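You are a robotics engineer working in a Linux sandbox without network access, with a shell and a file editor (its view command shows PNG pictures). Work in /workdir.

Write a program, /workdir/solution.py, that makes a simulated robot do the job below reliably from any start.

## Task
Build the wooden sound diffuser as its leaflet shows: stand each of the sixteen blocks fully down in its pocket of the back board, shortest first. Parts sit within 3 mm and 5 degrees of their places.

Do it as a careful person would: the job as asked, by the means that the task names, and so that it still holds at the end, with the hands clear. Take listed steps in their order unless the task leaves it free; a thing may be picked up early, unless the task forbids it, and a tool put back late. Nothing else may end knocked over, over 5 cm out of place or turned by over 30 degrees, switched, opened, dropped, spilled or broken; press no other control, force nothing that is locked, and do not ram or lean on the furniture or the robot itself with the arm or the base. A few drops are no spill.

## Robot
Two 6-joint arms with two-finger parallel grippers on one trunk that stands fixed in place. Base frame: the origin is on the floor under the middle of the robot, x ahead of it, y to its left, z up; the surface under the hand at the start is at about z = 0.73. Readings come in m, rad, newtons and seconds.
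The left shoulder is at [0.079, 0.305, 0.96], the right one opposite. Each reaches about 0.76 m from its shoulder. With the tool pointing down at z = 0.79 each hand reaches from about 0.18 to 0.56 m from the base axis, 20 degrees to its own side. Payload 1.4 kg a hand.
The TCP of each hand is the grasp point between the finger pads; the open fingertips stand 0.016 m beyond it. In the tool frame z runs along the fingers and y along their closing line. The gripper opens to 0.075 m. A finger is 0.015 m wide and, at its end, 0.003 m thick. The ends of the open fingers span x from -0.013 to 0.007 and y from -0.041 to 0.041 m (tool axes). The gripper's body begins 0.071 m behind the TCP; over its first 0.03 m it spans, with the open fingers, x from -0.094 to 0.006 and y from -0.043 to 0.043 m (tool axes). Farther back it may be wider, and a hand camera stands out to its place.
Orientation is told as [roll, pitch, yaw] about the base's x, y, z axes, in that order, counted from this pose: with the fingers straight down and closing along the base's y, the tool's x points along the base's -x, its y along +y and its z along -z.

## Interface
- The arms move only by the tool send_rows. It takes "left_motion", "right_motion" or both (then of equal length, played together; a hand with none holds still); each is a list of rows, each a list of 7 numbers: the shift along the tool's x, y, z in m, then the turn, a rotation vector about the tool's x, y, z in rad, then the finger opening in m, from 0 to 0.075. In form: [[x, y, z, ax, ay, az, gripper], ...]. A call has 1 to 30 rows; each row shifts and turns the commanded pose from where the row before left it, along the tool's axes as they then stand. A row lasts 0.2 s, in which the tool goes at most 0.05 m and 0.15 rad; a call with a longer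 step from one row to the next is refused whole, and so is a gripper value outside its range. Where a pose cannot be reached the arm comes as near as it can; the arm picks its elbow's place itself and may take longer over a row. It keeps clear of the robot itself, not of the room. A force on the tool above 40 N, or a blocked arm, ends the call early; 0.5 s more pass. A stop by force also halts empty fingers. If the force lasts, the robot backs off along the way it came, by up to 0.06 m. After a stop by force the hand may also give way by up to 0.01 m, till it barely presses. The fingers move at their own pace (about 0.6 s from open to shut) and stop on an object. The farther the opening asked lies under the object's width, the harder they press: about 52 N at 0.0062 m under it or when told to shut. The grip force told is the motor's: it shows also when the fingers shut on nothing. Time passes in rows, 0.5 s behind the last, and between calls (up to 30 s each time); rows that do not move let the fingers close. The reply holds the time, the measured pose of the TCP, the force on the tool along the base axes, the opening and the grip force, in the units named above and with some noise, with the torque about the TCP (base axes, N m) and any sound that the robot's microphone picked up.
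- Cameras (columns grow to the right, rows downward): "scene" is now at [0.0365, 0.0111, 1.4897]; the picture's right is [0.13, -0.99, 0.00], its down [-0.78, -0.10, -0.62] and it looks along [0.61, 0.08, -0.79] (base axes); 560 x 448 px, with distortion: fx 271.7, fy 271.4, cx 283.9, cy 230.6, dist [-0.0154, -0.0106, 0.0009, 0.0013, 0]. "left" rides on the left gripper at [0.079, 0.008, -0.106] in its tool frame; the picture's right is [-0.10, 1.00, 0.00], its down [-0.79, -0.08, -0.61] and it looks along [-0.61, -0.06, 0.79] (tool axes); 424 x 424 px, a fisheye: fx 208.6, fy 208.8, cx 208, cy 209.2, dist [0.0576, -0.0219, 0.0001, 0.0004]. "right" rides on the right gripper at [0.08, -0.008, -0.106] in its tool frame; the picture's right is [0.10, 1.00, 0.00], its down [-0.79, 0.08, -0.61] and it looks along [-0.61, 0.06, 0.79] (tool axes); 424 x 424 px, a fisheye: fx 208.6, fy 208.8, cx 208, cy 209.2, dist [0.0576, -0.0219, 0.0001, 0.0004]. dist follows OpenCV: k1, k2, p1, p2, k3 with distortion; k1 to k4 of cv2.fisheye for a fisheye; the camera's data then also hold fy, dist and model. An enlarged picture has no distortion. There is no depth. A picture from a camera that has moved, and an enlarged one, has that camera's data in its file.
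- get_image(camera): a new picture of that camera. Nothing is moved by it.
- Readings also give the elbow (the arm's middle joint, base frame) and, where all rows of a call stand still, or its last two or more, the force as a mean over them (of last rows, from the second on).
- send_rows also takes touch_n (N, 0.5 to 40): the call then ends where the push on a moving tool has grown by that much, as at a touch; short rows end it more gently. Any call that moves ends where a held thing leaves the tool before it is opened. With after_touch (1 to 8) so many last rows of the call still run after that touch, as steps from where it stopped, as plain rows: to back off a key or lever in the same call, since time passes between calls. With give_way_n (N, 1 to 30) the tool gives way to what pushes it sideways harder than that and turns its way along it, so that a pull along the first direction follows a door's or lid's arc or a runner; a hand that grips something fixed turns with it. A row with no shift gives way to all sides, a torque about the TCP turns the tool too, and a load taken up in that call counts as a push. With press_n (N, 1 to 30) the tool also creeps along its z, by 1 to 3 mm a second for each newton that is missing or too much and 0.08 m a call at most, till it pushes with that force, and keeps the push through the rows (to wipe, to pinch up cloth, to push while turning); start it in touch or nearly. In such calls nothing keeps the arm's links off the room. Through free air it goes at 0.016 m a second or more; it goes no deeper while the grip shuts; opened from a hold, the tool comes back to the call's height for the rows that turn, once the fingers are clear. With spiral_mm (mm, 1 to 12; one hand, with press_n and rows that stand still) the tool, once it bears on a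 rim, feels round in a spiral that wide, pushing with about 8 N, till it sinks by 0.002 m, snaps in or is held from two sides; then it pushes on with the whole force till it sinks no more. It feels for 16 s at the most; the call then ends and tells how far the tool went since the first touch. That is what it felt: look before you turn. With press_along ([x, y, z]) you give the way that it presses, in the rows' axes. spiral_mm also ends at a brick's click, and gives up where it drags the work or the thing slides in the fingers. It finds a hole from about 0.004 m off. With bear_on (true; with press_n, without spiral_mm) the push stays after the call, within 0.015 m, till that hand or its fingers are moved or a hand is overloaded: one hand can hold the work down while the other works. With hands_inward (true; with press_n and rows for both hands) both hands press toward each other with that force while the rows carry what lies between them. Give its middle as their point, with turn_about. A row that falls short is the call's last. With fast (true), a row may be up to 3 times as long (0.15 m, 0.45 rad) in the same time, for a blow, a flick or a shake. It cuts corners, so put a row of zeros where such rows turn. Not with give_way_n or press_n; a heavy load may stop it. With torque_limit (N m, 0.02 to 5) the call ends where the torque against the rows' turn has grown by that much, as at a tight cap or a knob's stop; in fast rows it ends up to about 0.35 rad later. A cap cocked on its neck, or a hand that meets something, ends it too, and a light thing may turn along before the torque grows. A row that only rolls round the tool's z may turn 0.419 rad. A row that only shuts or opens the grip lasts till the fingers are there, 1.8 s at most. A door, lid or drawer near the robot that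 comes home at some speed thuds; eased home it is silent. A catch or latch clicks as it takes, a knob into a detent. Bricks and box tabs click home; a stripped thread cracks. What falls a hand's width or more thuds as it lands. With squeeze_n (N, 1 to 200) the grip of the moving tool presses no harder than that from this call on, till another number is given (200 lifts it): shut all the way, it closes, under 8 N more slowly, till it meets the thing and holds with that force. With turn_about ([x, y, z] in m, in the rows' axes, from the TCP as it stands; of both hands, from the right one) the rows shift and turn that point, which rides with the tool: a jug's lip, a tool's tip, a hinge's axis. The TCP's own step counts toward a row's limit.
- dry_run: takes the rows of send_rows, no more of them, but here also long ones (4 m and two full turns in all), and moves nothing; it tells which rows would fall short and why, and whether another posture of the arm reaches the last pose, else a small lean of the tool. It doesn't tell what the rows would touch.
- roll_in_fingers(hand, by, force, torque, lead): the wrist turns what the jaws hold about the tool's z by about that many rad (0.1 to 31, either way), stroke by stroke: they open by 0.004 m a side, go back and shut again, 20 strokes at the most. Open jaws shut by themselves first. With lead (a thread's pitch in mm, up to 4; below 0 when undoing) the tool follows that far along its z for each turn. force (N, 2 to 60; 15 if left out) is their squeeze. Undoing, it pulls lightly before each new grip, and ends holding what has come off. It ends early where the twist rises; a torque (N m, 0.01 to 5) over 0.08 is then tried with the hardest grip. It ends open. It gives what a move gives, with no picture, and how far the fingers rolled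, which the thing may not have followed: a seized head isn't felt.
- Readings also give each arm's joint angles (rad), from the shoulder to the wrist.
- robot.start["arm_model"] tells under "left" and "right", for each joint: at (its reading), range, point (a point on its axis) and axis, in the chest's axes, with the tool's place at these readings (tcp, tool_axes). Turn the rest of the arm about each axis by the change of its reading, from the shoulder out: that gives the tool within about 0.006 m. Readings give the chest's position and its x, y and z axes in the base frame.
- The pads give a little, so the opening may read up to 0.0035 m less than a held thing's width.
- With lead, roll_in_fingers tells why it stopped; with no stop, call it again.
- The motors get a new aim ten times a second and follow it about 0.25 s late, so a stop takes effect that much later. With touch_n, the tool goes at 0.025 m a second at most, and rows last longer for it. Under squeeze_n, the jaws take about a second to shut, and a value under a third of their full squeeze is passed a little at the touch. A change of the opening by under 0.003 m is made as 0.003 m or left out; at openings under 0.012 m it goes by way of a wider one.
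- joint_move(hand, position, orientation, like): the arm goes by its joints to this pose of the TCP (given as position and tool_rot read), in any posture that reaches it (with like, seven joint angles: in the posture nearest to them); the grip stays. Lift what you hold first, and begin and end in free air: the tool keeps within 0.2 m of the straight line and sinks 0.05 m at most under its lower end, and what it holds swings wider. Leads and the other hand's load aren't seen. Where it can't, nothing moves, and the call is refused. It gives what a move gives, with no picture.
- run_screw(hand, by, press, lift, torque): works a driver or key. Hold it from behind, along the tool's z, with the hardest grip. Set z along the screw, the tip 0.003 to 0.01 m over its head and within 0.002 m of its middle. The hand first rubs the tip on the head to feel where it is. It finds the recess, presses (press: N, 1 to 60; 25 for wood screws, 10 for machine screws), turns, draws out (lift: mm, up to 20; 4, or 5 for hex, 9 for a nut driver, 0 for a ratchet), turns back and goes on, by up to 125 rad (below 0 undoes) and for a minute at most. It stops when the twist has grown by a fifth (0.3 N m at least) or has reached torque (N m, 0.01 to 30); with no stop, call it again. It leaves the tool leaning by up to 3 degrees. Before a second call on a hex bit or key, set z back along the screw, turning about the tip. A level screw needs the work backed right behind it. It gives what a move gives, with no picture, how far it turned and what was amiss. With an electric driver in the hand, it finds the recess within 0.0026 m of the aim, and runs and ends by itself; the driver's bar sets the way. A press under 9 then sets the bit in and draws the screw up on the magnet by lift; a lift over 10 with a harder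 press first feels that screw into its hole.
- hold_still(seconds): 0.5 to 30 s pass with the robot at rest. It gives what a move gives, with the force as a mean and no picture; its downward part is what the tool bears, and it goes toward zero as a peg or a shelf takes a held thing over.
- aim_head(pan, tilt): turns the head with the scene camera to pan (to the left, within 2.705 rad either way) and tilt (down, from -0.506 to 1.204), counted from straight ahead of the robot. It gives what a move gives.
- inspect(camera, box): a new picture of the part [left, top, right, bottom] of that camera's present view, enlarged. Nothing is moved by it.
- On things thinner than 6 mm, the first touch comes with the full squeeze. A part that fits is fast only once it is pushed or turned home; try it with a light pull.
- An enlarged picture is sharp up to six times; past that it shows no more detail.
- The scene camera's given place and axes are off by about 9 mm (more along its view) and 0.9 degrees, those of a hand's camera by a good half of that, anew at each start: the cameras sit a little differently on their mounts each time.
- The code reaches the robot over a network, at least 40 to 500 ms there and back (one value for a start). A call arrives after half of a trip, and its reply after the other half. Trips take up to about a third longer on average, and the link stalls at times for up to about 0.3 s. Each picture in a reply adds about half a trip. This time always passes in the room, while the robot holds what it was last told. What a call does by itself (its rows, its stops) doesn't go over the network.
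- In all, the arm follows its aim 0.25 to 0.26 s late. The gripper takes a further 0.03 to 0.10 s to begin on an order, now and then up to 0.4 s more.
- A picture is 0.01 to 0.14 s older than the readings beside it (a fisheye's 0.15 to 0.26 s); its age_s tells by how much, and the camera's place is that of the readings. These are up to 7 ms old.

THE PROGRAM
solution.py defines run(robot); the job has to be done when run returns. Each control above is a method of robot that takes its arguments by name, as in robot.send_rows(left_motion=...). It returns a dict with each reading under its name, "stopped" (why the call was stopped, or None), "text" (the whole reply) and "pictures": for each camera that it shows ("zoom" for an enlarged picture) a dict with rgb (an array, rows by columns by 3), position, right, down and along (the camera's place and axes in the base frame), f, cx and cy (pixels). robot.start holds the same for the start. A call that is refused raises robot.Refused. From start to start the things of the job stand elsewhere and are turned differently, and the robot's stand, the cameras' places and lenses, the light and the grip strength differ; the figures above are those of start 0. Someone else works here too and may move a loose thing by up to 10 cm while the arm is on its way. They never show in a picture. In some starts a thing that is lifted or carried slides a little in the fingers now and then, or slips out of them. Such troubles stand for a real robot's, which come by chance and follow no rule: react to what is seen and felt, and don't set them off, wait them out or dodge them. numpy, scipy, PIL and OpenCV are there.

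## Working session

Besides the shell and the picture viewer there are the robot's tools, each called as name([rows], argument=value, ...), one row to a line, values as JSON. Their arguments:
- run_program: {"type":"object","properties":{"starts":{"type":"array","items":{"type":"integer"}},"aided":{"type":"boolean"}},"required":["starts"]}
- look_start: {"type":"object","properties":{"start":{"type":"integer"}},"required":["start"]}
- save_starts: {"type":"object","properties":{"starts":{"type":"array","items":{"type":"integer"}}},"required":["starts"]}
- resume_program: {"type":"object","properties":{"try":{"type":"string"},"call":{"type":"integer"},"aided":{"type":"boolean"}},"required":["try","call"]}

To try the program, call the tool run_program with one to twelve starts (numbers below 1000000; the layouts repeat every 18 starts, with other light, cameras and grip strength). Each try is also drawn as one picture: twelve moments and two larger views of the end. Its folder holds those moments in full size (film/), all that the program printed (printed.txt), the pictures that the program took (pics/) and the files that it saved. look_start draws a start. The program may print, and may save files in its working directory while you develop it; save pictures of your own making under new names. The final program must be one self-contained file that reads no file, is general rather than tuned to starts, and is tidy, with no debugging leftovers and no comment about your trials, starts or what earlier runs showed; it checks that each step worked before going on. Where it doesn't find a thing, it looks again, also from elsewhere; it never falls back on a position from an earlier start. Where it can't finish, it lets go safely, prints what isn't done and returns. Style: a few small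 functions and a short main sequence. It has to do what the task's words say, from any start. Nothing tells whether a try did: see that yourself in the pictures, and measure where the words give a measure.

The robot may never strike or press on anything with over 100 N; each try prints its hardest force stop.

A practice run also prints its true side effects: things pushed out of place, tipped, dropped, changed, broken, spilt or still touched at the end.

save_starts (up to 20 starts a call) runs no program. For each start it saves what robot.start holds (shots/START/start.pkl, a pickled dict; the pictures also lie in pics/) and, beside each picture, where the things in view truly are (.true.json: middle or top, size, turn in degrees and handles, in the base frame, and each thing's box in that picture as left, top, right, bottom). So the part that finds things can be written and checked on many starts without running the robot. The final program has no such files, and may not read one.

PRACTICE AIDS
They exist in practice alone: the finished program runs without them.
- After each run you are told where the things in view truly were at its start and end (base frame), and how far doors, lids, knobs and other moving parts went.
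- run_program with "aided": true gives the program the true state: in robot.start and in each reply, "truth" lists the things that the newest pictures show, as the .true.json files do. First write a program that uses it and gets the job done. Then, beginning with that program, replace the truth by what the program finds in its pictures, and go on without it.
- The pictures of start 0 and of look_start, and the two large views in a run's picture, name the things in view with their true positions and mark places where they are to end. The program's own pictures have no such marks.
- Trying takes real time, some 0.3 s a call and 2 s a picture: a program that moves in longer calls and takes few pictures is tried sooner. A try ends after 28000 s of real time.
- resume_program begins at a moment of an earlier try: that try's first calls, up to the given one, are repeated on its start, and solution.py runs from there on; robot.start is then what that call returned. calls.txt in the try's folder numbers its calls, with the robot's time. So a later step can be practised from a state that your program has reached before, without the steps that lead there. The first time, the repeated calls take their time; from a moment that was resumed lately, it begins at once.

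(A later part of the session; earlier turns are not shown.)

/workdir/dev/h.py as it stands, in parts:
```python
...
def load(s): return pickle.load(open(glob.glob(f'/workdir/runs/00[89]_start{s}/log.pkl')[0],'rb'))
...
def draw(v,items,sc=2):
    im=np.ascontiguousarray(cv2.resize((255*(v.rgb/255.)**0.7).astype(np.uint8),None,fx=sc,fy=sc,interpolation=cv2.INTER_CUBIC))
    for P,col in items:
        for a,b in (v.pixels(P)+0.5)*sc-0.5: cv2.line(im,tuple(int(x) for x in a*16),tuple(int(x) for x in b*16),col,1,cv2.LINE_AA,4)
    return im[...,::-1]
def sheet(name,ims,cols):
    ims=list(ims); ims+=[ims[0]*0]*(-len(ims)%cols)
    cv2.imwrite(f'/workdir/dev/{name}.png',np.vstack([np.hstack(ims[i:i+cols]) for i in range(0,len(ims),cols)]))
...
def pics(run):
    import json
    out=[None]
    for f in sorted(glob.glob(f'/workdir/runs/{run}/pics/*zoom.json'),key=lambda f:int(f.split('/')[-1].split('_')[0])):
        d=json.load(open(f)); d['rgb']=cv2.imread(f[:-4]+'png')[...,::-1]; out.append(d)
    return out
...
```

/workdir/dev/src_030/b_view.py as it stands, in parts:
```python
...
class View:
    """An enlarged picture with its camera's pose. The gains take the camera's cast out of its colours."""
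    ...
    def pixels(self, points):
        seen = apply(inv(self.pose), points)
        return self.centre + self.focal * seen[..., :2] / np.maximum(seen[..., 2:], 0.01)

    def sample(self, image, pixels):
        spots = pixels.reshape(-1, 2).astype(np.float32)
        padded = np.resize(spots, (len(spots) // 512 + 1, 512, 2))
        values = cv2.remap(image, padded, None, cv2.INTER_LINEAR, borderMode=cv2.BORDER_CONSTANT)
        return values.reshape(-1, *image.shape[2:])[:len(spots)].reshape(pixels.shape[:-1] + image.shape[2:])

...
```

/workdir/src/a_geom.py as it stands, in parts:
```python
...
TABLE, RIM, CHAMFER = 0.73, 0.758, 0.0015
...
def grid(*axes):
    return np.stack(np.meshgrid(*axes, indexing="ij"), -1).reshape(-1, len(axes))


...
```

```bash
cd /workdir; cat src/g_look.py src/h_act.py src/z_main.py
```

```text
# ---------------------------------------------------------------- getting about

CLEARANCE, CRUISE = 0.015, 0.85


def travel(arm, world, goal):
    """Crosses to a pose or above it. A held block stays low, so that it can't fall far, and climbs where it must."""
    if arm.adrift:
        arm.reset()
    heights, points = world.terrain()[-1], hand_points(max(arm.gap, arm.opening))
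    if arm.held:
        points = np.r_[points, apply(arm.held.pose, BLOCK_SHELL * arm.held.half)]

    def lack(angles, heights):
        out, up = body_shortfall(arm, angles)
        up = np.maximum(shortfall(apply(arm.pose_at(angles), points), heights), up - 0.008) + CLEARANCE
        return np.c_[out, 0 * out, up]

    line = np.linspace(arm.angles, arm.reach(goal), 41)
    poses, floor = arm.pose_at(line), heights if arm.held else np.maximum(heights, CRUISE - CLEARANCE)
    way = np.r_[0, np.cumsum(norm(np.diff(apply(poses, points), axis=0), axis=2).max(1))]
    bulge, path = np.zeros((len(line), 3)), line
    for _ in range(8):
        needed = lack(path, floor)
        if needed.max() < 0.002:
            break
        bulge = (bulge + np.maximum(needed, 0) - abs(way - way[:, None])[..., None]).max(1)
        path = arm.reach(frame(bulge) @ poses)
    if lack(path, heights).max() > CLEARANCE / 2:
        raise Mishap("there is no free way for the hand")
    dbg("travel", arm.name, "lifts", bulge[::10, 2] * 1e3, "OUT %.0f" % (1e3 * bulge[:, 0].max()) * bool(bulge[:, 0].any()), "tries", _, "lack %.1f" % (1e3 * lack(path, heights)[:, 2].max()))  #DBG
    if bulge[0].max() > 0.002:
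        arm.slide(arm.pose_at(path[0]), 0.06, 0)
    arm.follow(path[1:], 0.1 if arm.held else 0.2)


def park(arms, world):
    for arm in arms:
        if norm((arm.pose - arm.home)[:3, 3]) > 0.08:
            travel(arm, world, arm.home)
            arm.reset()


# ---------------------------------------------------------------- looking

WIDE_LOOK, BOARD_LOOK = ((0.03, -0.04, 0.02), 150), ((0, 0, 0.03), 55)
CLOSE_LOOKS = (((0.03, 0.12, 0.015), 105), ((0.03, -0.17, 0.015), 105))
SWEEPS = (((0.3, 0.16, 0.94), -70, 0), ((0.26, 0.3, 0.94), -30, 0), ((0.45, 0.14, 0.94), -20, 15),
          ((0.45, 0.3, 0.94), 0, 15), ((0.36, 0.32, 0.96), 50, 5))


def look(arm, world, target, size, spread=0.015, needed=True):
    """A picture from the hand, set right by what is known to be in it. The arm learns from it where it is."""
    view = arm.picture(target, size)
    before, view.score = arm.pose, 0  #DBG
    known = view.register(*world.landmarks(view, arm.boxes()), target, spread)
    dbg("look", arm.name, "score %.2f" % view.score, "fix", deg(twist(inv(before) @ view.pose @ inv(arm.mount))).round(1))  #DBG
    show(view, world, arm)  #DBG
    if known:
        arm.learn(view.pose @ inv(arm.mount))
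    elif needed:
        raise Mishap("the hand's camera does not show what was expected")
    return view


def locate_board(head):
    """Finds the board, whose front edge faces the robot, and sets the head's pose and colours right by it."""
    head.gains = 1
    board = find_board(head.picture((0.43, -0.03, RIM), 130), (0.42, -0.02), 0.2, np.radians(np.arange(-44, 45, 4)))
    if board is not None:
        view = head.picture(board[:3, 3], 55)
        board = find_board(view, board[:2, 3], 0.01, [twist(board)[5]])
    if board is None:
        raise Mishap("the board is not to be seen")
    head.gains, eye = balance(view, board), head.eye[:3, 3]
    level = frame(eye + (board[:3, 3] - eye) * (RIM - eye[2]) / (board[2, 3] - eye[2])) @ yawed(twist(board)[5])
    dbg("board", deg(twist(board)), deg(twist(level)), head.gains)  #DBG
    head.eye = level @ inv(board) @ head.eye
    back = inv(find_plate(head.picture((PLATE_EDGE, 0, PLATE_TOP), 130)))
    dbg("plate", deg(twist(back)), deg(twist(back @ level)))  #DBG
    head.eye = back @ head.eye
    return back @ level


def discover(head):
    """Finds the board, the leaflet and its pattern, the blocks and what else stands near."""
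    board = locate_board(head)
    view = head.picture(board[:3, 3] + (0.3, 0, 0.1), 90)
    leaflet = find_leaflet(view, board)
    if leaflet is None:
        raise Mishap("the leaflet is not to be seen")
    world = World(board, leaflet)
    for offset, size in (*CLOSE_LOOKS, WIDE_LOOK):
        wide = head.picture(world.point(offset), size)
        for kind, count in world.lacking().items():
            world.loose += [fit.block for fit in search_flat(wide, kind, UPRIGHT, world.area, world.boxes())[:count]]
    world.pattern = read_map(view, leaflet, world.blocks())
    world.ground = np.maximum(world.ground, clutter_heights(wide, world))
    spots = np.array([board[:2, 3]] + [block.pose[:2, 3] for block in world.loose])
    world.field, world.area = hull(spots), np.c_[spots.min(0) - 0.12, spots.max(0) + 0.12]
    dbg("discovered", len(world.loose), world.pattern)  #DBG
    show(wide, world)  #DBG
    return world


def calibrate(arm, world):
    """Finds from a look at the board where the fingers are in the hand's camera and where the hand truly is."""
    for yaw, lean, rise in ((40, 15, 0.17), (25, 20, 0.19), (55, 10, 0.18)):
        travel(arm, world, pointing(world.point((0.02, 0, rise)), -yaw * arm.side, lean))
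        view = arm.picture(apply(arm.pose, np.array((0, 0, 0.06))), 125)
        lines, shifts = pieces(FINGER_LINES + (0, arm.gap / 2, 0), 4), np.arange(-0.02, 0.021, 0.002)
        fingers, score = view.locate(np.r_[lines, lines * (1, -1, 1)], arm.pose @ frame(grid(shifts, shifts, shifts)),
                                     np.repeat((0.006, 0.001), 3), 0.003)
        board = find_board(view, world.board[:2, 3], 0.06, np.linspace(-0.1, 0.1, 5) + twist(world.board)[5])
        dbg("calibrate", arm.name, score, deg(twist(inv(arm.pose) @ fingers)), board is not None and deg(twist(inv(world.board) @ board)))  #DBG
        if score > 0.7 and board is not None:
            arm.mount, arm.gains = inv(fingers) @ view.pose, arm.gains * balance(view, board)
            arm.learn(world.board @ inv(board) @ fingers)
            look(arm, world, world.point(0), 125)
            if not world.pattern:
                view = look(arm, world, world.point((0.2, -0.1, 0.02)), 120, needed=False)
                world.pattern = read_map(view, world.leaflet, world.blocks() + arm.boxes())
            return park([arm], world)
    raise Mishap(f"the {arm.name} hand's camera does not find the board")


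def look_down(arms, world, spot, yaw=-20):
    """Brings the nearer hand above a spot. Gives that arm and its picture."""
    arm = arms[int(spot[1] < world.board[1, 3])]
    park([other for other in arms if other is not arm], world)
    lean = np.interp(spot[0], (0.45, 0.62), (10, 45))
    aim = pointing((max(spot[0], 0.25) + 0.045, spot[1], RIM), yaw * arm.side, lean)
    travel(arm, world, aim @ frame((0, 0, -0.14)))
    return arm, look(arm, world, spot, 110, needed=False)


def vantages(head, arms, world, kind):
    """Ever more pictures in which a missing block might show, each with its camera and the area to be searched."""
    yield head, world.wide, world.area
    for spot in world.suspects(world.wide, kind, world.area, []):
        yield *look_down(arms, world, spot), spot[:2, None] + (-0.04, 0.04)
    for ((x, y, z), yaw, lean), arm in itertools.product(SWEEPS, arms):
        park([other for other in arms if other is not arm], world)
        travel(arm, world, pointing((x, y * arm.side + world.board[1, 3], z), yaw * arm.side, lean))
        yield arm, look(arm, world, apply(arm.pose, np.array((-0.05, 0, 0.17))), 165, needed=False), world.area


def sightings(world, kind, camera, view, area):
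    """What a picture shows of a missing block, flat on the table or in any pose, the best fit first."""
    boxes = world.boxes() + camera.boxes()
    fits = [fit for stances in (UPRIGHT, LYING) for fit in search_flat(view, kind, stances, area, boxes)]
    for spot in world.suspects(view, kind, area, camera.boxes()):
        if not any(world.believes(fit) and fit.score > SURE for fit in fits):
            fits += sorted(search_tumbled(camera.close_up(spot), kind, spot, boxes, world.relief()), key=score_of)[-2:]
    dbg("  fits", camera.name, sorted([(round(float(f.score), 2), bool(world.believes(f))) for f in fits])[-6:])  #DBG
    return sorted(filter(world.believes, fits), key=score_of, reverse=True)


def second_look(arms, world, block):
    """A find as a hand's camera shows it from another side, where a chance likeness falls apart."""
    arm, _ = look_down(arms, world, block.pose[:3, 3], 25)
    return world.refind(arm.close_up(block.pose[:3, 3]), block, arm.boxes())


def seek(head, arms, world, kind):
    """Looks for a missing block from one place after another. Tells if it has found it."""
    for camera, view, area in vantages(head, arms, world, kind):
        for fit in sightings(world, kind, camera, view, area)[:2]:
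            if camera is not head or fit.score < SURE:
                first = fit  #DBG
                fit = second_look(arms, world, fit.block)
                dbg("SECOND", first.block.pose[:3, 3], first.block.pose[2, :3], "%.2f -> %.2f %.2f" % (first.score, *fit[1:3]), "moved %.0f" % (1e3 * apart(first.block, fit.block)), world.believes(fit))  #DBG
            if world.believes(fit):
                world.admit(fit.block)
                return True
    return False


def review(head, arms, world):
    """Checks the seated blocks. A hand's camera decides on those that are unconfirmed or that the head's doubts."""
    view = head.picture(world.point(BOARD_LOOK[0]), BOARD_LOOK[1])
    for pocket, block in list(world.seated.items()):
        if pocket not in world.trusted or world.verdict(view, pocket, []) < 0 and world.changed(block):
            arm, close = look_down(arms, world, block.pose[:3, 3])
            if world.verdict(close, pocket, arm.boxes()) < 0:
                del world.seated[pocket]
            dbg("DOUBTED", pocket, pocket in world.seated, _LAST["review"][-2:])  #DBG
    world.trusted = set(world.seated)
    park(arms, world)


def survey(head, arms, world):
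    """Brings what is known up to date, and seeks the blocks that are not where they were."""
    world.compare(head.picture(world.point(WIDE_LOOK[0]), WIDE_LOOK[1]))
    for block in world.follow(world.wide, world.loose, [], 0.004):
        if world.changed(block) and world.follow(head.close_up(block.pose[:3, 3]), [block], []):
            world.lose(block)
    review(head, arms, world)
    dbg("review", [item for item in _LAST.pop("review", []) if int(item.split(":")[0]) in world.seated])  #DBG
    if world.lacking() != world.sought:
        for kind in world.lacking():
            while kind in world.lacking() and seek(head, arms, world, kind):
                park(arms, world)
        park(arms, world)
        world.sought = world.lacking()
    if not world.lacking():
        world.before, world.earlier, world.counted = world.wide, world.blocks(), True
    dbg("survey", len(world.seated), len(world.loose), world.lacking(), audit(world))  #DBG
    n = _N[0]; _N[0] = world.wide.n; show(world.wide, world); _N[0] = n  #DBG


# ---------------------------------------------------------------- taking and placing

SLIPS = grid(np.arange(-12, 13), [0], np.arange(-9, 22), [0], np.arange(-240, 241, 30), [0]) / 1000
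CAUGHT = 0.0065  # a foot that has sunk so far is past the chamfers
NUDGES = 0.0018 * np.array([(0, 0, 0), (0, 0, 0), (0, 0, 0), (1, 0, 0), (-1, 0, 0), (0, 1, 0), (0, -1, 0)])


def offset(pose, goal):
    """How far a pose is from a goal in x, y and yaw, and the point at which that holds."""
    return np.r_[(goal - pose)[:2, 3], twist(goal @ inv(pose))[5]], pose[:3, 3]


def follow_block(arm, world, block, size):
    """Looks at a loose block from above and gives it as it stands now."""
    view = look(arm, world, block.pose[:3, 3], size, needed=False)
    if any(other is block for other in world.follow(view, world.loose, arm.boxes())):
        world.lose(block)
    for other in world.loose:
        if other.kind == block.kind and norm((other.pose - block.pose)[:3, 3]) < 0.02:
            return other
    raise Mishap("the block is no longer where it was")


def approach(arm, world, move):
    """Brings the hand above the block. Gives the move again, changed if the closer look calls for it."""
    for _ in range(3):
        travel(arm, world, backed(move.block.pose @ move.grasp, 0.05))
        block = follow_block(arm, world, move.block, 120)
        if effort(arm, (block.pose @ move.grasp)[None], world.terrain(block), move.width)[0] < move.cost + 3:
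            return move._replace(block=block)
        move = moves([arm], world, block, [move.goal], move.width)[0]._replace(pocket=move.pocket)
        dbg("REPLANNED", move.cost)  #DBG
        if move.arm is None:
            break
    raise Mishap("there is no room for the hand")


def measure_held(arm, world, doubt, lead=0.25):
    """Finds in the hand's picture how the block sits between the fingers. It has slid if that fits better by a lead."""
    if not arm.holds():
        raise Mishap("the block is not between the fingers")
    view = arm.picture(apply(arm.pose, np.array((0, 0, 0.02))), 78)
    block = arm.held._replace(pose=arm.pose @ arm.held.pose)
    edges = apply(arm.held.pose, outline(view, block, world.boxes() + arm.boxes(False)))
    if len(edges) < 8:
        return
    slack = np.array((doubt, 0.0001, doubt, 0.001, 3 * doubt, 0.002))
    kept = view.locate(edges, arm.pose[None], slack, 4 * doubt)
    slips = arm.pose @ frame(SLIPS[:, :3], SLIPS[:, 3:])
    slid = view.locate(edges, slips, slack + (0.001, 0, 0.001, 0, 0.01, 0), 0.001)
    pose = slid[0] if slid[1] > kept[1] + lead else kept[0]
    dbg("held kept %.2f" % kept[1], deg(twist(inv(arm.pose) @ kept[0]))[::2].round(1), "slid %.2f" % slid[1], deg(twist(inv(arm.pose) @ slid[0]))[::2].round(1), "SLID" * int(pose is slid[0]))  #DBG
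    show(view, world, arm, [apply(pose, edges)])  #DBG
    arm.held = arm.held._replace(pose=inv(arm.pose) @ pose @ arm.held.pose)


def pick(arm, world, move):
    """Takes a block by its top and lifts it a little."""
    goal = move.block.pose @ move.grasp
    margin = max(room(goal[None], world.terrain(move.block), move.width, FINGERS)[0], MARGINS[0])
    arm.opening = min(move.width + 2 * margin + 0.002, 0.075)
    arm.slide(backed(goal, 0.035), 0.05)
    block = follow_block(arm, world, move.block, 100)
    goal = block.pose @ move.grasp
    arm.trim(lambda: offset(arm.pose, backed(goal, (arm.pose - goal)[2, 3])), 0.0004 + margin / 8)
    arm.slide(goal, 0.03)
    dbg("margin", margin, "at grasp", deg(twist(inv(goal) @ arm.pose)).round(1))  #DBG
    miss = twist(inv(arm.pose) @ goal)
    if miss[2] > 0.008 or norm(miss[:3]) > 0.014:
        raise Mishap("the fingers do not get down beside the block")
    arm.grip(0.0)
    world.forget(block)
    miss = twist(inv(arm.pose) @ goal) * (1, 0, 1, 0, 1, 0)
    arm.held = block._replace(pose=frame(miss[:3], miss[3:]) @ inv(move.grasp))
    dbg("gap %.1f" % (1e3 * arm.gap))  #DBG
    if not arm.holds():
        world.lose(block)
        raise Mishap("the fingers do not hold the block")
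    arm.slide(backed(arm.pose, 0.03), 0.04)
    measure_held(arm, world, 0.0007 if is_flat(block) and move.width == WIDTH else 0.002)


def let_go(arm, world):
    """Opens the fingers as far as there is room and draws them off upward."""
    width = max(round(arm.gap, 3), WIDTH)
    margin = np.clip(room(arm.pose[None], world.terrain(), width, FINGERS)[0], 0.003, 0.008)
    arm.held = None
    arm.grip(min(width + 2 * margin, 0.075))
    arm.slide(backed(arm.pose, 0.04), 0.03)


def land(arm, world, foot, mouth):
    """Lines the block's foot up with a pocket's mouth and lowers it by the shoulder alone. Tells if it is on it."""
    def swing(rise):
        point = (arm.pose @ foot)[:3, 3]
        return SHOULDER * (rise + mouth[2, 3] - point[2]) / arm.rates(point)[2, 1]

    height = (arm.pose @ foot - mouth)[2, 3]
    if height > 0.035:
        arm.slide(raised(mouth @ inv(foot), height - 0.008), 0.02)
    arm.slide(arm.pose_at(arm.angles_for(mouth @ inv(foot)) + swing(0.006) - swing(0)), 0.03)
    if (arm.pose @ foot - mouth)[2, 3] > 0.015:
        dbg("HIGH", deg(twist(inv(mouth) @ arm.pose @ foot)))  #DBG
        return False
    look(arm, world, mouth[:3, 3], 100, 0.006, needed=False)
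    arm.trim(lambda: offset(arm.pose_at(arm.angles + swing(-0.0007)) @ foot, mouth), 0.0004)
    hover = deg(twist(inv(mouth) @ arm.pose @ foot))  #DBG
    zs = []  #DBG
    for _ in range(3):
        if (arm.pose @ foot - mouth)[2, 3] > -0.001:
            arm.send([arm.aims + share * swing(-0.005) for share in (0.3, 0.5, 0.7, 0.9, 1, 1)])
            zs.append(round(1e3 * float((arm.pose @ foot - mouth)[2, 3]), 1))  #DBG
    dbg("hover", hover.round(1), "landed", deg(twist(inv(mouth) @ arm.pose @ foot))[:3].round(1), zs)  #DBG
    return norm((arm.pose @ foot - mouth)[:2, 3]) < 0.0025 and (arm.pose @ foot - mouth)[2, 3] < 0.006


def push(arm, foot, mouth):
    """Presses the block down, and again as long as that takes it deeper. Gives how far its foot is in."""
    sunk = 0.002
    for _ in range(3):
        with contextlib.suppress(Mishap):
            arm.drive(arm.reach(raised(arm.pose, np.linspace(-0.002, -0.018, 6))), 2)
        dbg("force", arm.reply[arm.name + "_force"], "j2 %.2f" % arm.angles[2])  #DBG
        before, sunk = sunk, (mouth - arm.pose @ foot)[2, 3]
        dbg("PUSHED" if sunk > CAUGHT else "RIM", deg(twist(inv(mouth) @ arm.pose @ foot)).round(1))  #DBG
        if norm((mouth - arm.pose @ foot)[:2, 3]) > 0.008:
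            raise Mishap("the block turns between the fingers")
        if sunk > POCKET_DEPTH - 0.001 or sunk < before + 0.003:
            break
    return sunk


def insert(arm, world, goal):
    """Brings the held block down into its pocket. Where it meets the rim, that tells its true depth in the hand."""
    to_foot = inv(goal) @ frame(goal[:3, 3] - (0, 0, HEIGHTS[arm.held.kind] / 2))
    mouth, on_rim = raised(goal @ to_foot, POCKET_DEPTH), None

    def depth(tool):
        return (mouth - tool @ arm.held.pose @ to_foot)[2, 3]

    travel(arm, world, raised(goal @ inv(arm.held.pose), POCKET_DEPTH + 0.022))
    for nudge in NUDGES:
        look(arm, world, mouth[:3, 3], 110)
        if on_rim is None:
            measure_held(arm, world, 0.0004)
        else:
            measure_held(arm, world, 0.0007, 0.07)
            ray = (arm.held.pose @ to_foot - arm.mount)[:3, 3]
            shift = 0.6 * np.clip(0.0015 - depth(on_rim), -0.003, 0.003) * ray / norm(ray)
            dbg("contact depth %.1f" % (1e3 * depth(on_rim)))  #DBG
            arm.held = arm.held._replace(pose=frame(shift) @ arm.held.pose)
        if land(arm, world, arm.held.pose @ to_foot, mouth @ frame(nudge)):
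            if push(arm, arm.held.pose @ to_foot, mouth) > CAUGHT:
                measure_held(arm, world, 0.0007, 0.35)
                dbg("in", deg(twist(inv(mouth) @ arm.pose @ arm.held.pose @ to_foot)).round(1))  #DBG
                if depth(arm.pose) > CAUGHT - 0.001:
                    return
            on_rim = arm.pose
        arm.slide(raised(arm.pose, max(depth(arm.pose) + 0.022, 0.01)), 0.03)
    raise Mishap("the block does not go into its pocket")


def confirm(arm, world, pocket):
    """Looks at a block that was just let go. Unless it is seen to be down, the next review looks at it again."""
    seat = world.seated[pocket] = world.seat(pocket)
    verdict = world.verdict(look(arm, world, seat.pose[:3, 3], 110, 0.006, needed=False), pocket, arm.boxes())
    dbg("confirm", verdict, _LAST.pop("review"))  #DBG
    if verdict > 0:
        world.trusted.add(pocket)


def set_down(arm, world, goal):
    """Stands or lays the held block on the table."""
    travel(arm, world, raised(goal @ inv(arm.held.pose), 0.02))
    look(arm, world, goal[:3, 3], 130, needed=False)
    measure_held(arm, world, 0.0004)
    for rise, speed in ((0.012, 0.04), (-0.011, 0.02)):
        arm.slide(raised(goal @ inv(arm.held.pose), rise), speed)
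    block = arm.held._replace(pose=arm.pose @ arm.held.pose)
    dbg("set down", deg(twist(inv(goal) @ block.pose)).round(1))  #DBG
    if abs((block.pose - goal)[2, 3]) > 0.007:
        rule_out(world.field, goal, 0.03)
        arm.slide(raised(arm.pose, 0.03), 0.04)
        raise Mishap("the block does not come to rest on the table")
    let_go(arm, world)
    world.loose.append(on_table(block))


def carry_out(world, move):
    """Takes a block and puts it into its pocket or onto the table. A grip that went wrong is avoided afterward."""
    arm = move.arm
    dbg("MOVE", NAMES[move.block.kind], arm.name, move.pocket, "%.1f" % move.cost, move.block.pose[:3, 3], "lean %.0f" % np.degrees(np.arcsin(-(move.goal @ move.grasp)[2, 0])), "DIAG" * (move.width > WIDTH), move.goal[:2, 3])  #DBG
    try:
        move = approach(arm, world, move)
        pick(arm, world, move)
        arm.drop = _RNG.random() < SPILL  #DBG
        if move.pocket is None:
            return set_down(arm, world, move.goal)
        insert(arm, world, move.goal)
    except Mishap:
        arm.failures.append((move.goal if arm.holds() else move.block.pose) @ move.grasp)
        raise
    let_go(arm, world)
    confirm(arm, world, move.pocket)


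def clear(arms, world):
    """Sets down what a hand still holds, opens the fingers and takes both hands out of the way."""
    for arm in arms:
        if arm.holds():
            move = nearest_rest(arm, world)
            try:
                set_down(arm, world, move.goal)
            except Mishap:
                arm.failures.append(move.goal @ move.grasp)
                raise
        elif arm.held or arm.opening < WIDTH:
            let_go(arm, world)
    park(arms, world)


# ---------------------------------------------------------------- the job

def prepare(head, arms):
    """Takes stock of the table and calibrates the hands. Where that fails, it looks again from another angle."""
    for arm in arms:
        arm.follow(arm.reach(arm.home)[None], 0.15)
    for pan, tilt in ((0, 1.0), (-0.15, 0.85), (0.15, 1.15)):
        world = None
        try:
            head.aim(pan, tilt)
            world = discover(head)
            for arm in arms:
                calibrate(arm, world)
            if world.pattern:
                return world
            print("The leaflet can't be read.")
        except Mishap as mishap:
            print(f"Looking again: {mishap}.")
            if world:
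                park(arms, world)


def build(robot, head, arms, world):
    """Moves one block after another, with a new look at the table before each."""
    asides = idle = 0
    for rounds_left in range(70, 0, -1):
        try:
            clear(arms, world)
            survey(head, arms, world)
            if len(world.seated) == 16 or idle > 2 or rounds_left < 4:
                return
            move = next_move(arms, world, asides < 5)
            idle = 0 if move else idle + 1
            if move:
                asides = asides + 1 if move.pocket is None else 0
                carry_out(world, move)
            else:
                world.mistrust()
        except (Mishap, robot.Refused) as mishap:
            print(f"Trying anew: {mishap}.")
            dbg("MISHAP", mishap)  #DBG
            state("m%d" % _N[0], world, arms)  #DBG


def run(robot):
    head, arms = Head(robot), [Arm(robot, name) for name in ("left", "right")]
    world = prepare(head, arms)
    if not world:
        return print("Not done: the kit was not made out, so no block was moved.")
    build(robot, head, arms, world)
    empty = [f"{NAMES[kind]} {len(world.vacant(kind))}" for kind in range(4) if world.vacant(kind)]
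    print("Not done: pockets still empty: " + ", ".join(empty) if empty else "All sixteen blocks are in their pockets.")
```

```bash
cd /workdir; cat dev/h.py dev/u7.py dev/z_ex12.py dev/c7.py dev/c1all; cat dev/dbg.py
```

```text
import sys,glob,pickle,time,numpy as np,cv2
np.set_printoptions(precision=3,suppress=True,linewidth=200)
exec(''.join(open(f).read() for f in sorted(glob.glob('/workdir/src/[a-y]_*.py'))))
def load(s): return pickle.load(open(glob.glob(f'/workdir/runs/00[89]_start{s}/log.pkl')[0],'rb'))
def truth(s):
    import json
    T=json.load(open(f'/workdir/shots/{s}/pics/000_scene.true.json'))['things']+[t for l in load(s) for t in (l[3] or [])]
    out={}
    for t in T: out[tuple(t['centre'])]=(NAMES.index(t['name'].split()[0]),frame(t['centre'],(0,0,np.radians(t['yaw']))))
    return list(out.values())
def draw(v,items,sc=2):
    im=np.ascontiguousarray(cv2.resize((255*(v.rgb/255.)**0.7).astype(np.uint8),None,fx=sc,fy=sc,interpolation=cv2.INTER_CUBIC))
    for P,col in items:
        for a,b in (v.pixels(P)+0.5)*sc-0.5: cv2.line(im,tuple(int(x) for x in a*16),tuple(int(x) for x in b*16),col,1,cv2.LINE_AA,4)
    return im[...,::-1]
def sheet(name,ims,cols):
    ims=list(ims); ims+=[ims[0]*0]*(-len(ims)%cols)
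    cv2.imwrite(f'/workdir/dev/{name}.png',np.vstack([np.hstack(ims[i:i+cols]) for i in range(0,len(ims),cols)]))
def deg(t): return np.r_[t[:3]*1e3,np.degrees(t[3:])]
def dbg(*a): pass
_T=[0]; _N=[0]; _LAST={}
def show(*a): pass
class Fake:
    def __init__(s,n): s.start=pickle.load(open(f'/workdir/shots/{n}/start.pkl','rb'))
def true_world(s):
    TC=pickle.load(open('/workdir/dev/truecam.pkl','rb')); g,leaf=pickle.load(open('/workdir/dev/grounds.pkl','rb'))[s]
    B=TC[s][1].copy(); B[2,3]=RIM; W=World(B,Box(*leaf)); W.ground=np.maximum(W.ground,g).astype(np.float32); W.loose=[make_block(k,M) for k,M in truth(s)]; W.pattern=['POTD'.index(c) for c in 'DOTPPTDOTPODODPT']
    W.field=hull([b.pose[:2,3] for b in W.loose])
    return W,[Arm(Fake(s),n) for n in ('left','right')]
def lean_of(P): return np.degrees(np.arcsin(np.clip(-P[2,0],-1,1)))
def pics(run):
    import json
    out=[None]
    for f in sorted(glob.glob(f'/workdir/runs/{run}/pics/*zoom.json'),key=lambda f:int(f.split('/')[-1].split('_')[0])):
        d=json.load(open(f)); d['rgb']=cv2.imread(f[:-4]+'png')[...,::-1]; out.append(d)
    return out
def mount_of(p,name,s=0):
    A=Arm(Fake(s),name); v=View(p); v.pose=A.mount.copy(); sp=np.arange(-.02,.021,.002); L=pieces(FINGER_LINES+(0,.0375,0),4)
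    pose,score=v.locate(np.r_[L,L*(1,-1,1)],frame(grid(sp,sp,sp)),np.repeat((.006,.001),3),.003)
    return inv(pose)@A.mount
QUARTERS=yawed(np.arange(4)*np.pi/2)
from h import *
import json,h
def first_pics(run,n=6):
    P=[None]
    for f in sorted(glob.glob(f'/workdir/runs/{run}/pics/*zoom.json'),key=lambda f:int(f.split('/')[-1].split('_')[0]))[:n]:
        d=json.load(open(f)); d['rgb']=cv2.imread(f[:-4]+'png')[...,::-1]; P.append(d)
    return P
class R:
    def __init__(s,run,n,old=True): s.p=first_pics(run,7); s.order=[1,2,6,3,4,5,6] if old else [1,2,3,4,5,6,7]; s.start=Fake(n).start
    def aim_head(s,**k): pass
    def get_image(s,**k): return {'pictures':{'scene':s.p[1]}}
    def inspect(s,**k): return {'pictures':{'zoom':s.p[s.order.pop(0)]}}
h.keep=lambda *a:0
def replay(run,old=True):
    n=int(run.split('start')[1])%18; r=R(run,n,old); H=Head(r); H.aim(0,1); W=discover(H); return r,H,W,[Arm(Fake(n),x) for x in ('left','right')]
def table(a,W,b):
    T=W.terrain(b)
    for width in (WIDTH,DIAGONAL):
        H,c=grasps(b,width); P=b.pose@H; ang=a.angles_for(np.array([backed(P,s*.07) for s in (0,.4,1)])); sl=spare(ang).min(0); r=room(P,T,width); o,u=np.max(body_shortfall(a,ang),1); e=effort(a,P,T,width)
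        for i in np.nonzero((sl>.04)&(u<.01)&(o<.005)&(r>0))[0]:
            print('  ',width,'lean %.0f'%lean_of(P[i]),'yaw %.0f'%np.degrees(np.arctan2(-P[i][0,1],P[i][1,1])),'x %.3f z %.3f'%tuple(P[i][[0,2],3]),'slack %.2f'%sl[i],'room',r[i],'out %.0f up %.0f'%(o[i]*1e3,u[i]*1e3),'blind'*int(blind(a,P[i:i+1])[0]),'cost %.1f'%(e[i]+c[i]))
if __name__=='__main__':
  for run in sys.argv[1:]:
    r,H,W,arms=replay(run); b=[make_block(k,M) for k,M in truth(4) if M[1,3]<-.36 and M[0,3]<.2][0]
    TC=pickle.load(open('truecam.pkl','rb')); D=W.board@inv(frame((*TC[4][1][:2,3],RIM))); b=b._replace(pose=D@b.pose); print(run,len(W.loose),(W.board-TC[4][1])[:2,3]*1e3,b.pose[:2,3])
    W.loose=[x for x in W.loose if norm(x.pose[:2,3]-b.pose[:2,3])>.1]+[b]; arms[1].errors[7]=(W.board-TC[4][1])[1,3]
    table(arms[1],W,b)


# ---------------------------------------------------------------- the job

def prepare(head, arms):
    """Takes stock of the table and calibrates the hands. Where that fails, it looks again from another angle."""
    for arm in arms:
        arm.follow(arm.reach(arm.home)[None], 0.15)
    for pan, tilt in ((0, 1.0), (-0.15, 0.85), (0.15, 1.15)):
        world = None
        try:
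            head.aim(pan, tilt)
            world = discover(head)
            for arm in arms:
                calibrate(arm, world)
            if world.pattern:
                return world
            print("The leaflet can't be read.")
        except Mishap as mishap:
            print(f"Looking again: {mishap}.")
            if world:
                park(arms, world)


def build(robot, head, arms, world):
    """Moves one block after another, with a new look at the table before each."""
    asides = idle = 0
    for rounds_left in range(70, 0, -1):
        try:
            clear(arms, world)
            survey(head, arms, world)
            if len(world.seated) == 16 or idle > 2 or rounds_left < 4:
                return
            move = next_move(arms, world, asides < 5)
            idle = 0 if move else idle + 1
            if move:
                asides = asides + 1 if move.pocket is None else 0
                carry_out(world, move)
            else:
                world.mistrust()
        except (Mishap, robot.Refused) as mishap:
            print(f"Trying anew: {mishap}.")
            dbg("MISHAP", mishap)  #DBG
            state("m%d" % _N[0], world, arms)  #DBG


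def run(robot):
    head, arms = Head(robot), [Arm(robot, name) for name in ("left", "right")]
    world = prepare(head, arms)
    out = []
    for arm in arms:
        for x, z, lean in ((0.31, 1.0, 15), (0.33, 1.06, 15)):
            for y in (0.47, 0.41, 0.35):
                travel(arm, world, pointing((x, y * arm.side, z), 0, lean))
                v = look(arm, world, np.array((0.36, (y - 0.04) * arm.side, TABLE)), 150, needed=False)
                out.append((arm.name, v.n, v.pose, arm.gains, [tuple(b) for b in arm.boxes()], v.score))
        park(arms, world)
    state("end", world, arms, views=out)
from h import *
# offline: travel feasibility for every planned move and sweep
class Sim(Arm):
    def reset(s): pass
    def follow(s,corners,speed,rest=2): s.log.append(np.array(corners)); s.angles=np.array(corners)[-1]
import h
def _d(*a):
    if any(isinstance(x,str) and x.startswith('OUT') for x in a): print('   ',*a)
h.dbg=_d
for s in map(int,sys.argv[1:]):
    W,_=true_world(s); arms=[Sim(Fake(s),n) for n in ('left','right')]; out=[]; rel=0
    for a in arms: a.log=[]; a.angles=a.reach(a.home)
    if s==int(sys.argv[1]):
        for ((x,y,z),yaw,lean),a in itertools.product(SWEEPS,arms):
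            g=pointing((x,y*a.side+W.board[1,3],z),yaw*a.side,lean); travel(a,W,g); print(a.name,x,y,deg(twist(inv(g)@a.pose)).round(0),round(spare(a.angles),2))
        park(arms,W)
    t0=time.time()
    while W.loose:
        m=next_move(arms,W,rel<4); a=m.arm; a.opening=a.gap=.056
        try:
            travel(a,W,backed(m.block.pose@m.grasp,.05)); z1=a.pose[2,3]; l1=lean_of(a.pose)-lean_of(m.block.pose@m.grasp)
            W.forget(m.block); a.held=m.block._replace(pose=inv(m.grasp)); a.angles=a.reach(backed(m.block.pose@m.grasp,.03)); a.opening=0; a.gap=.039
            travel(a,W,raised(m.goal@m.grasp,.0345 if m.pocket is not None else .02)); foot=(a.pose_at(a.log[-1])@a.held.pose)[:,2,3]-HEIGHTS[m.block.kind]/2
            e=norm((a.pose@a.held.pose-m.goal)[:2,3])
            out.append('%d%s/%d-%d%s'%(z1*1e3,'(%d)'%l1 if abs(l1)>1 else '',(foot.max()-TABLE)*1e3,(foot[-1]-TABLE)*1e3,'!%.0f'%(e*1e3) if e>.001 else ''))
            a.held=None; a.angles=a.reach(backed(m.goal@m.grasp,.04)); a.opening=a.gap=.056
            if m.pocket is None: rel+=1; W.loose.append(m.block._replace(pose=m.goal))
            else: rel=0; W.seated[m.pocket]=W.seat(m.pocket)
            park(arms,W)
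        except Mishap as e: out.append('MISHAP %s'%e); print(a.name,bool(a.held),a.angles,a.pose[:3,3],a.reach(m.block.pose@m.grasp),a.reach(m.goal@m.grasp),m.block.pose[:3,3],m.goal[:3,3]); break
    print(s,' '.join(out),'%.0fs'%(time.time()-t0),flush=True)
#!/bin/bash
export OMP_NUM_THREADS=1
timeout 560 python ${1:-c1.py} 0 1 2 3 4 5 6 7 8 > o1.txt 2>&1 & timeout 560 python ${1:-c1.py} 9 10 11 12 13 14 15 16 17 > o2.txt 2>&1; wait; cat o1.txt o2.txt
import pickle, time
np.set_printoptions(precision=2, suppress=True, linewidth=220)
VERBOSE, SPILL = False, 0.0
_LOG, _N, _T, _LAST = open("dbg.txt", "w"), [0], [0.0], {}


def dbg(*a):
    print("%.0f p%d" % (_T[0], _N[0]), *a, file=_LOG, flush=True)


def deg(t):
    return np.r_[t[:3] * 1e3, np.degrees(t[3:])]


def keep(camera, reply):
    _N[0] += 1
    _LAST.update(reply=reply, truth=reply.get("truth"))


def show(v, world, arm=None, extra=()):
    im = np.ascontiguousarray((255 * (v.rgb / 255.) ** 0.7).astype(np.uint8))
    items = [(world.landmarks(v, arm.boxes() if arm else [])[0], (0, 255, 0))] + [(e, (255, 0, 255)) for e in extra]
    for P, col in items:
        for a, b in v.pixels(P):
            cv2.line(im, tuple(int(x) for x in a * 16), tuple(int(x) for x in b * 16), col, 1, cv2.LINE_AA, 4)
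    cv2.imwrite("v%03d.jpg" % _N[0], im[..., ::-1])


def state(tag, world, arms, **more):
    plain = lambda v: None if isinstance(v, View) else [plain(x) for x in v] if isinstance(v, (list, tuple)) else {k: plain(x) for k, x in v.items()} if isinstance(v, dict) else v
    pickle.dump(dict(world=plain({k: v for k, v in vars(world).items() if k != 'change'}), arms=[plain({k: v for k, v in vars(a).items() if k not in ("robot", "reply")}) for a in arms], **more), open("st_%s.pkl" % tag, "wb"))


def audit(world):
    return ""


_RNG = np.random.default_rng()


def spill(arm, rows):
    if getattr(arm, "drop", False) and len(rows) > 5 and arm.held:
        arm.drop, arm.opening = False, 0.047
        for row in rows[int(_RNG.uniform(0.15, 1.0) * (len(rows) - 1)):]:
            row[6] = 0.047
        return True
```

```bash
cd /workdir/dev; cat > s1.py <<'E'
from h import *
run='032_start130'
S=pickle.load(open(f'/workdir/runs/{run}/st_end.pkl','rb')); P=pics(run)
ims=[]
for name,n,pose,gains,boxes,score in S['views']:
    v=View(P[n],gains); print(name,n,pose[:3,3],round(score,2),v.rgb.shape,v.focal)
    ims.append(cv2.resize(draw(v,[],1),(400,400)))
sheet('z',ims,3)
E
python s1.py
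```

```text
left 12 [0.201 0.478 1.088] 0.84 (424, 424, 3) 98.9
left 13 [0.206 0.42  1.088] 0.82 (424, 424, 3) 98.9
left 14 [0.206 0.358 1.087] 0.86 (424, 424, 3) 98.9
left 15 [0.227 0.476 1.148] 0.85 (424, 424, 3) 98.9
left 16 [0.224 0.419 1.146] 0.83 (424, 424, 3) 98.9
left 17 [0.225 0.358 1.146] 0.86 (424, 424, 3) 98.9
right 18 [ 0.206 -0.484  1.09 ] 0.77 (424, 424, 3) 98.9
right 19 [ 0.203 -0.419  1.088] 0.77 (424, 424, 3) 98.9
right 20 [ 0.203 -0.359  1.086] 0.77 (424, 424, 3) 98.9
right 21 [ 0.221 -0.482  1.146] 0.77 (424, 424, 3) 98.9
right 22 [ 0.223 -0.417  1.147] 0.78 (424, 424, 3) 98.9
right 23 [ 0.223 -0.359  1.148] 0.77 (424, 424, 3) 98.9
```

View /workdir/dev/z.png

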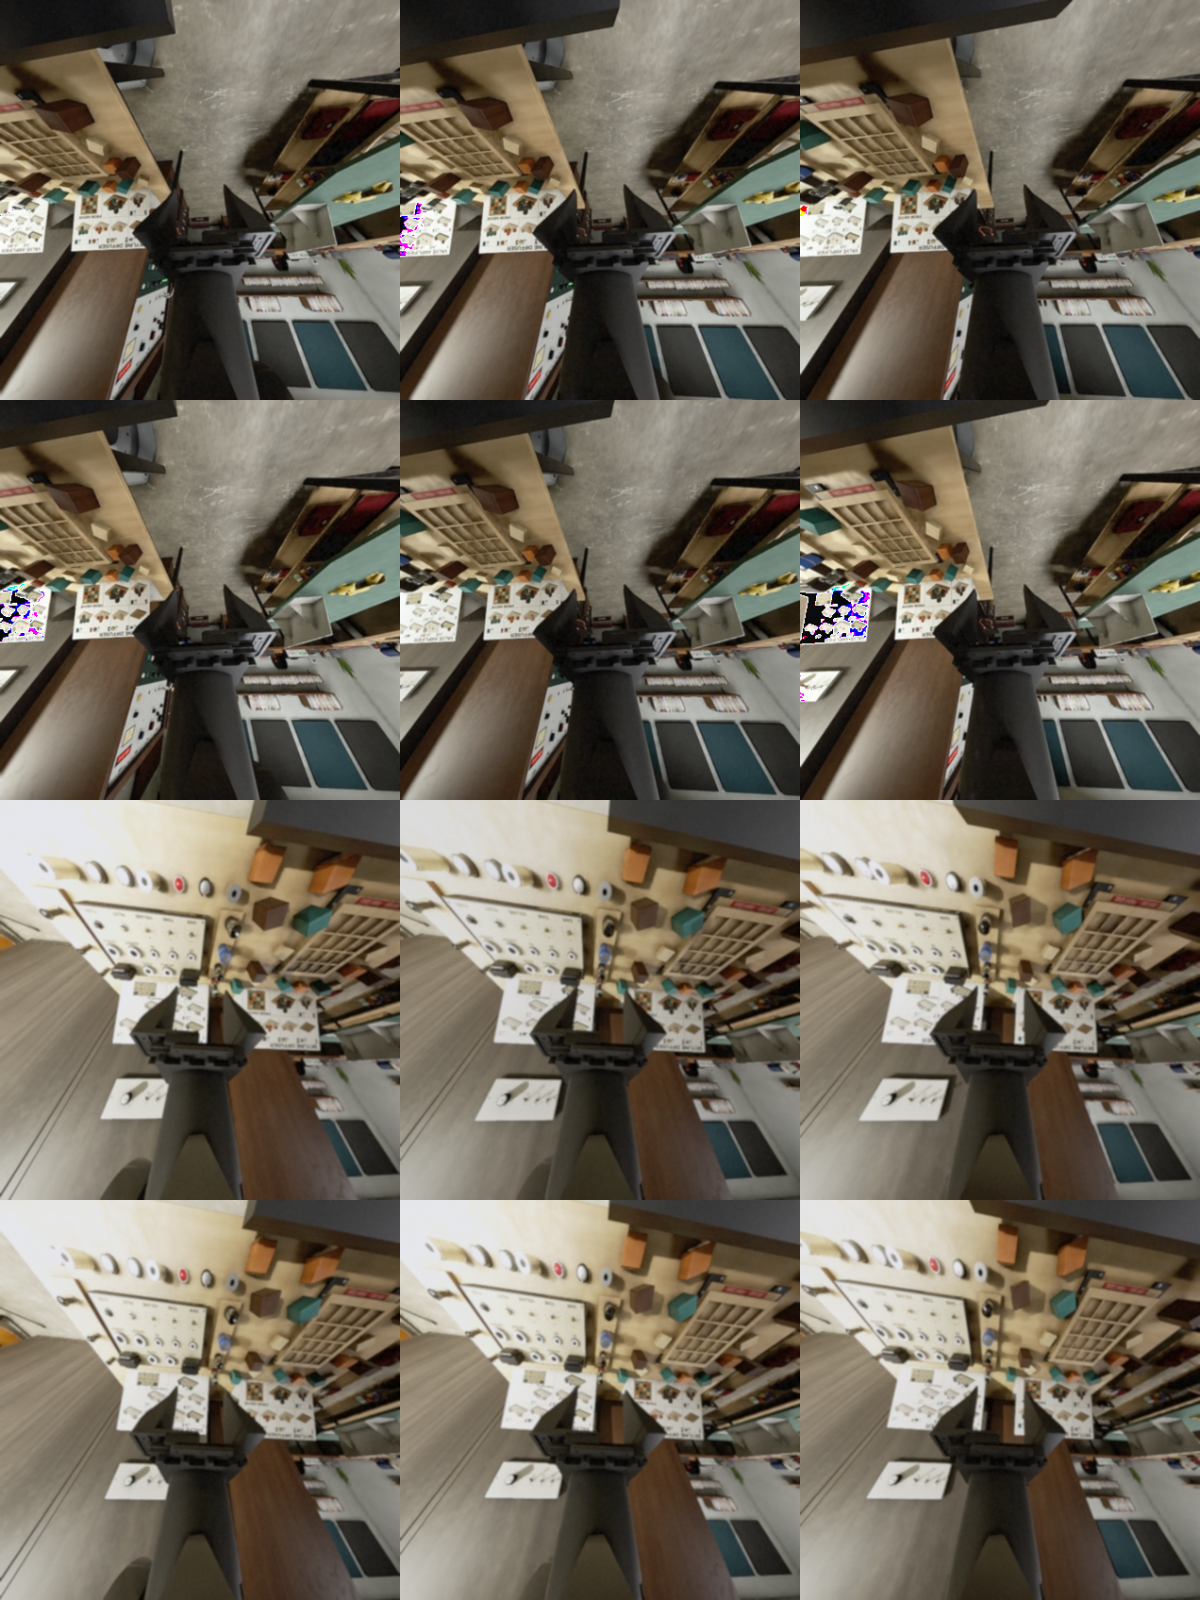

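```bash
cd /workdir/dev; cat > s2.py <<'E'
from h import *
def sweep(views,boxes,blur=1.5):
    ref=views[0]
    px=grid(np.arange(424.),np.arange(424.))[:,::-1].reshape(424,424,2)
    rays=np.dstack([(px-ref.centre)/ref.focal,np.ones((424,424))])@ref.pose[:3,:3].T
    eye=ref.pose[:3,3]; rises=np.arange(0,0.16,0.004); costs=[]
    fine=[v.tone-cv2.GaussianBlur(v.tone,(0,0),12)*0 for v in views]
    for r in rises:
        pts=eye+rays*((TABLE+r-eye[2])/np.minimum(rays[...,2:],-0.1))
        c=0
        for v,f in zip(views[1:],fine[1:]):
            d=v.sample(f,v.pixels(pts))-fine[0]
            d-=cv2.GaussianBlur(d,(0,0),8)*0.7
            c=c+cv2.GaussianBlur(np.minimum(norm(d,axis=2),2.5),(0,0),blur)
        costs.append(c/(len(views)-1))
    costs=np.array(costs); best=costs.argmin(0); gain=costs[:2].min(0)-costs.min(0)
    pts=eye+rays*((TABLE+rises[best][...,None]-eye[2])/np.minimum(rays[...,2:],-0.1))
    return pts,gain,costs.min(0)
ims=[]
for run in ('032_start130','032_start166','032_start109','032_start99'):
    S=pickle.load(open(f'/workdir/runs/{run}/st_end.pkl','rb')); P=pics(run); V=[]
    for name,n,pose,gains,boxes,score in S['views']:
        v=View(P[n],gains); v.pose=pose; V.append(v)
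    t=time.time(); pts,gain,c=sweep([V[7],V[6],V[8]],None); print(time.time()-t)
    H=cv2.applyColorMap(np.uint8((pts[...,2]-TABLE)/0.16*255),cv2.COLORMAP_JET); H[gain<0.3]=0
    ims+=[cv2.resize(x[20:230,80:330],None,fx=2.4,fy=2.4,interpolation=cv2.INTER_NEAREST) for x in (draw(V[7],[],1),H)]
sheet('z',ims,2)
E
python s2.py
```

```text
1.7370548248291016
1.6263742446899414
1.6578211784362793
1.6916582584381104
```

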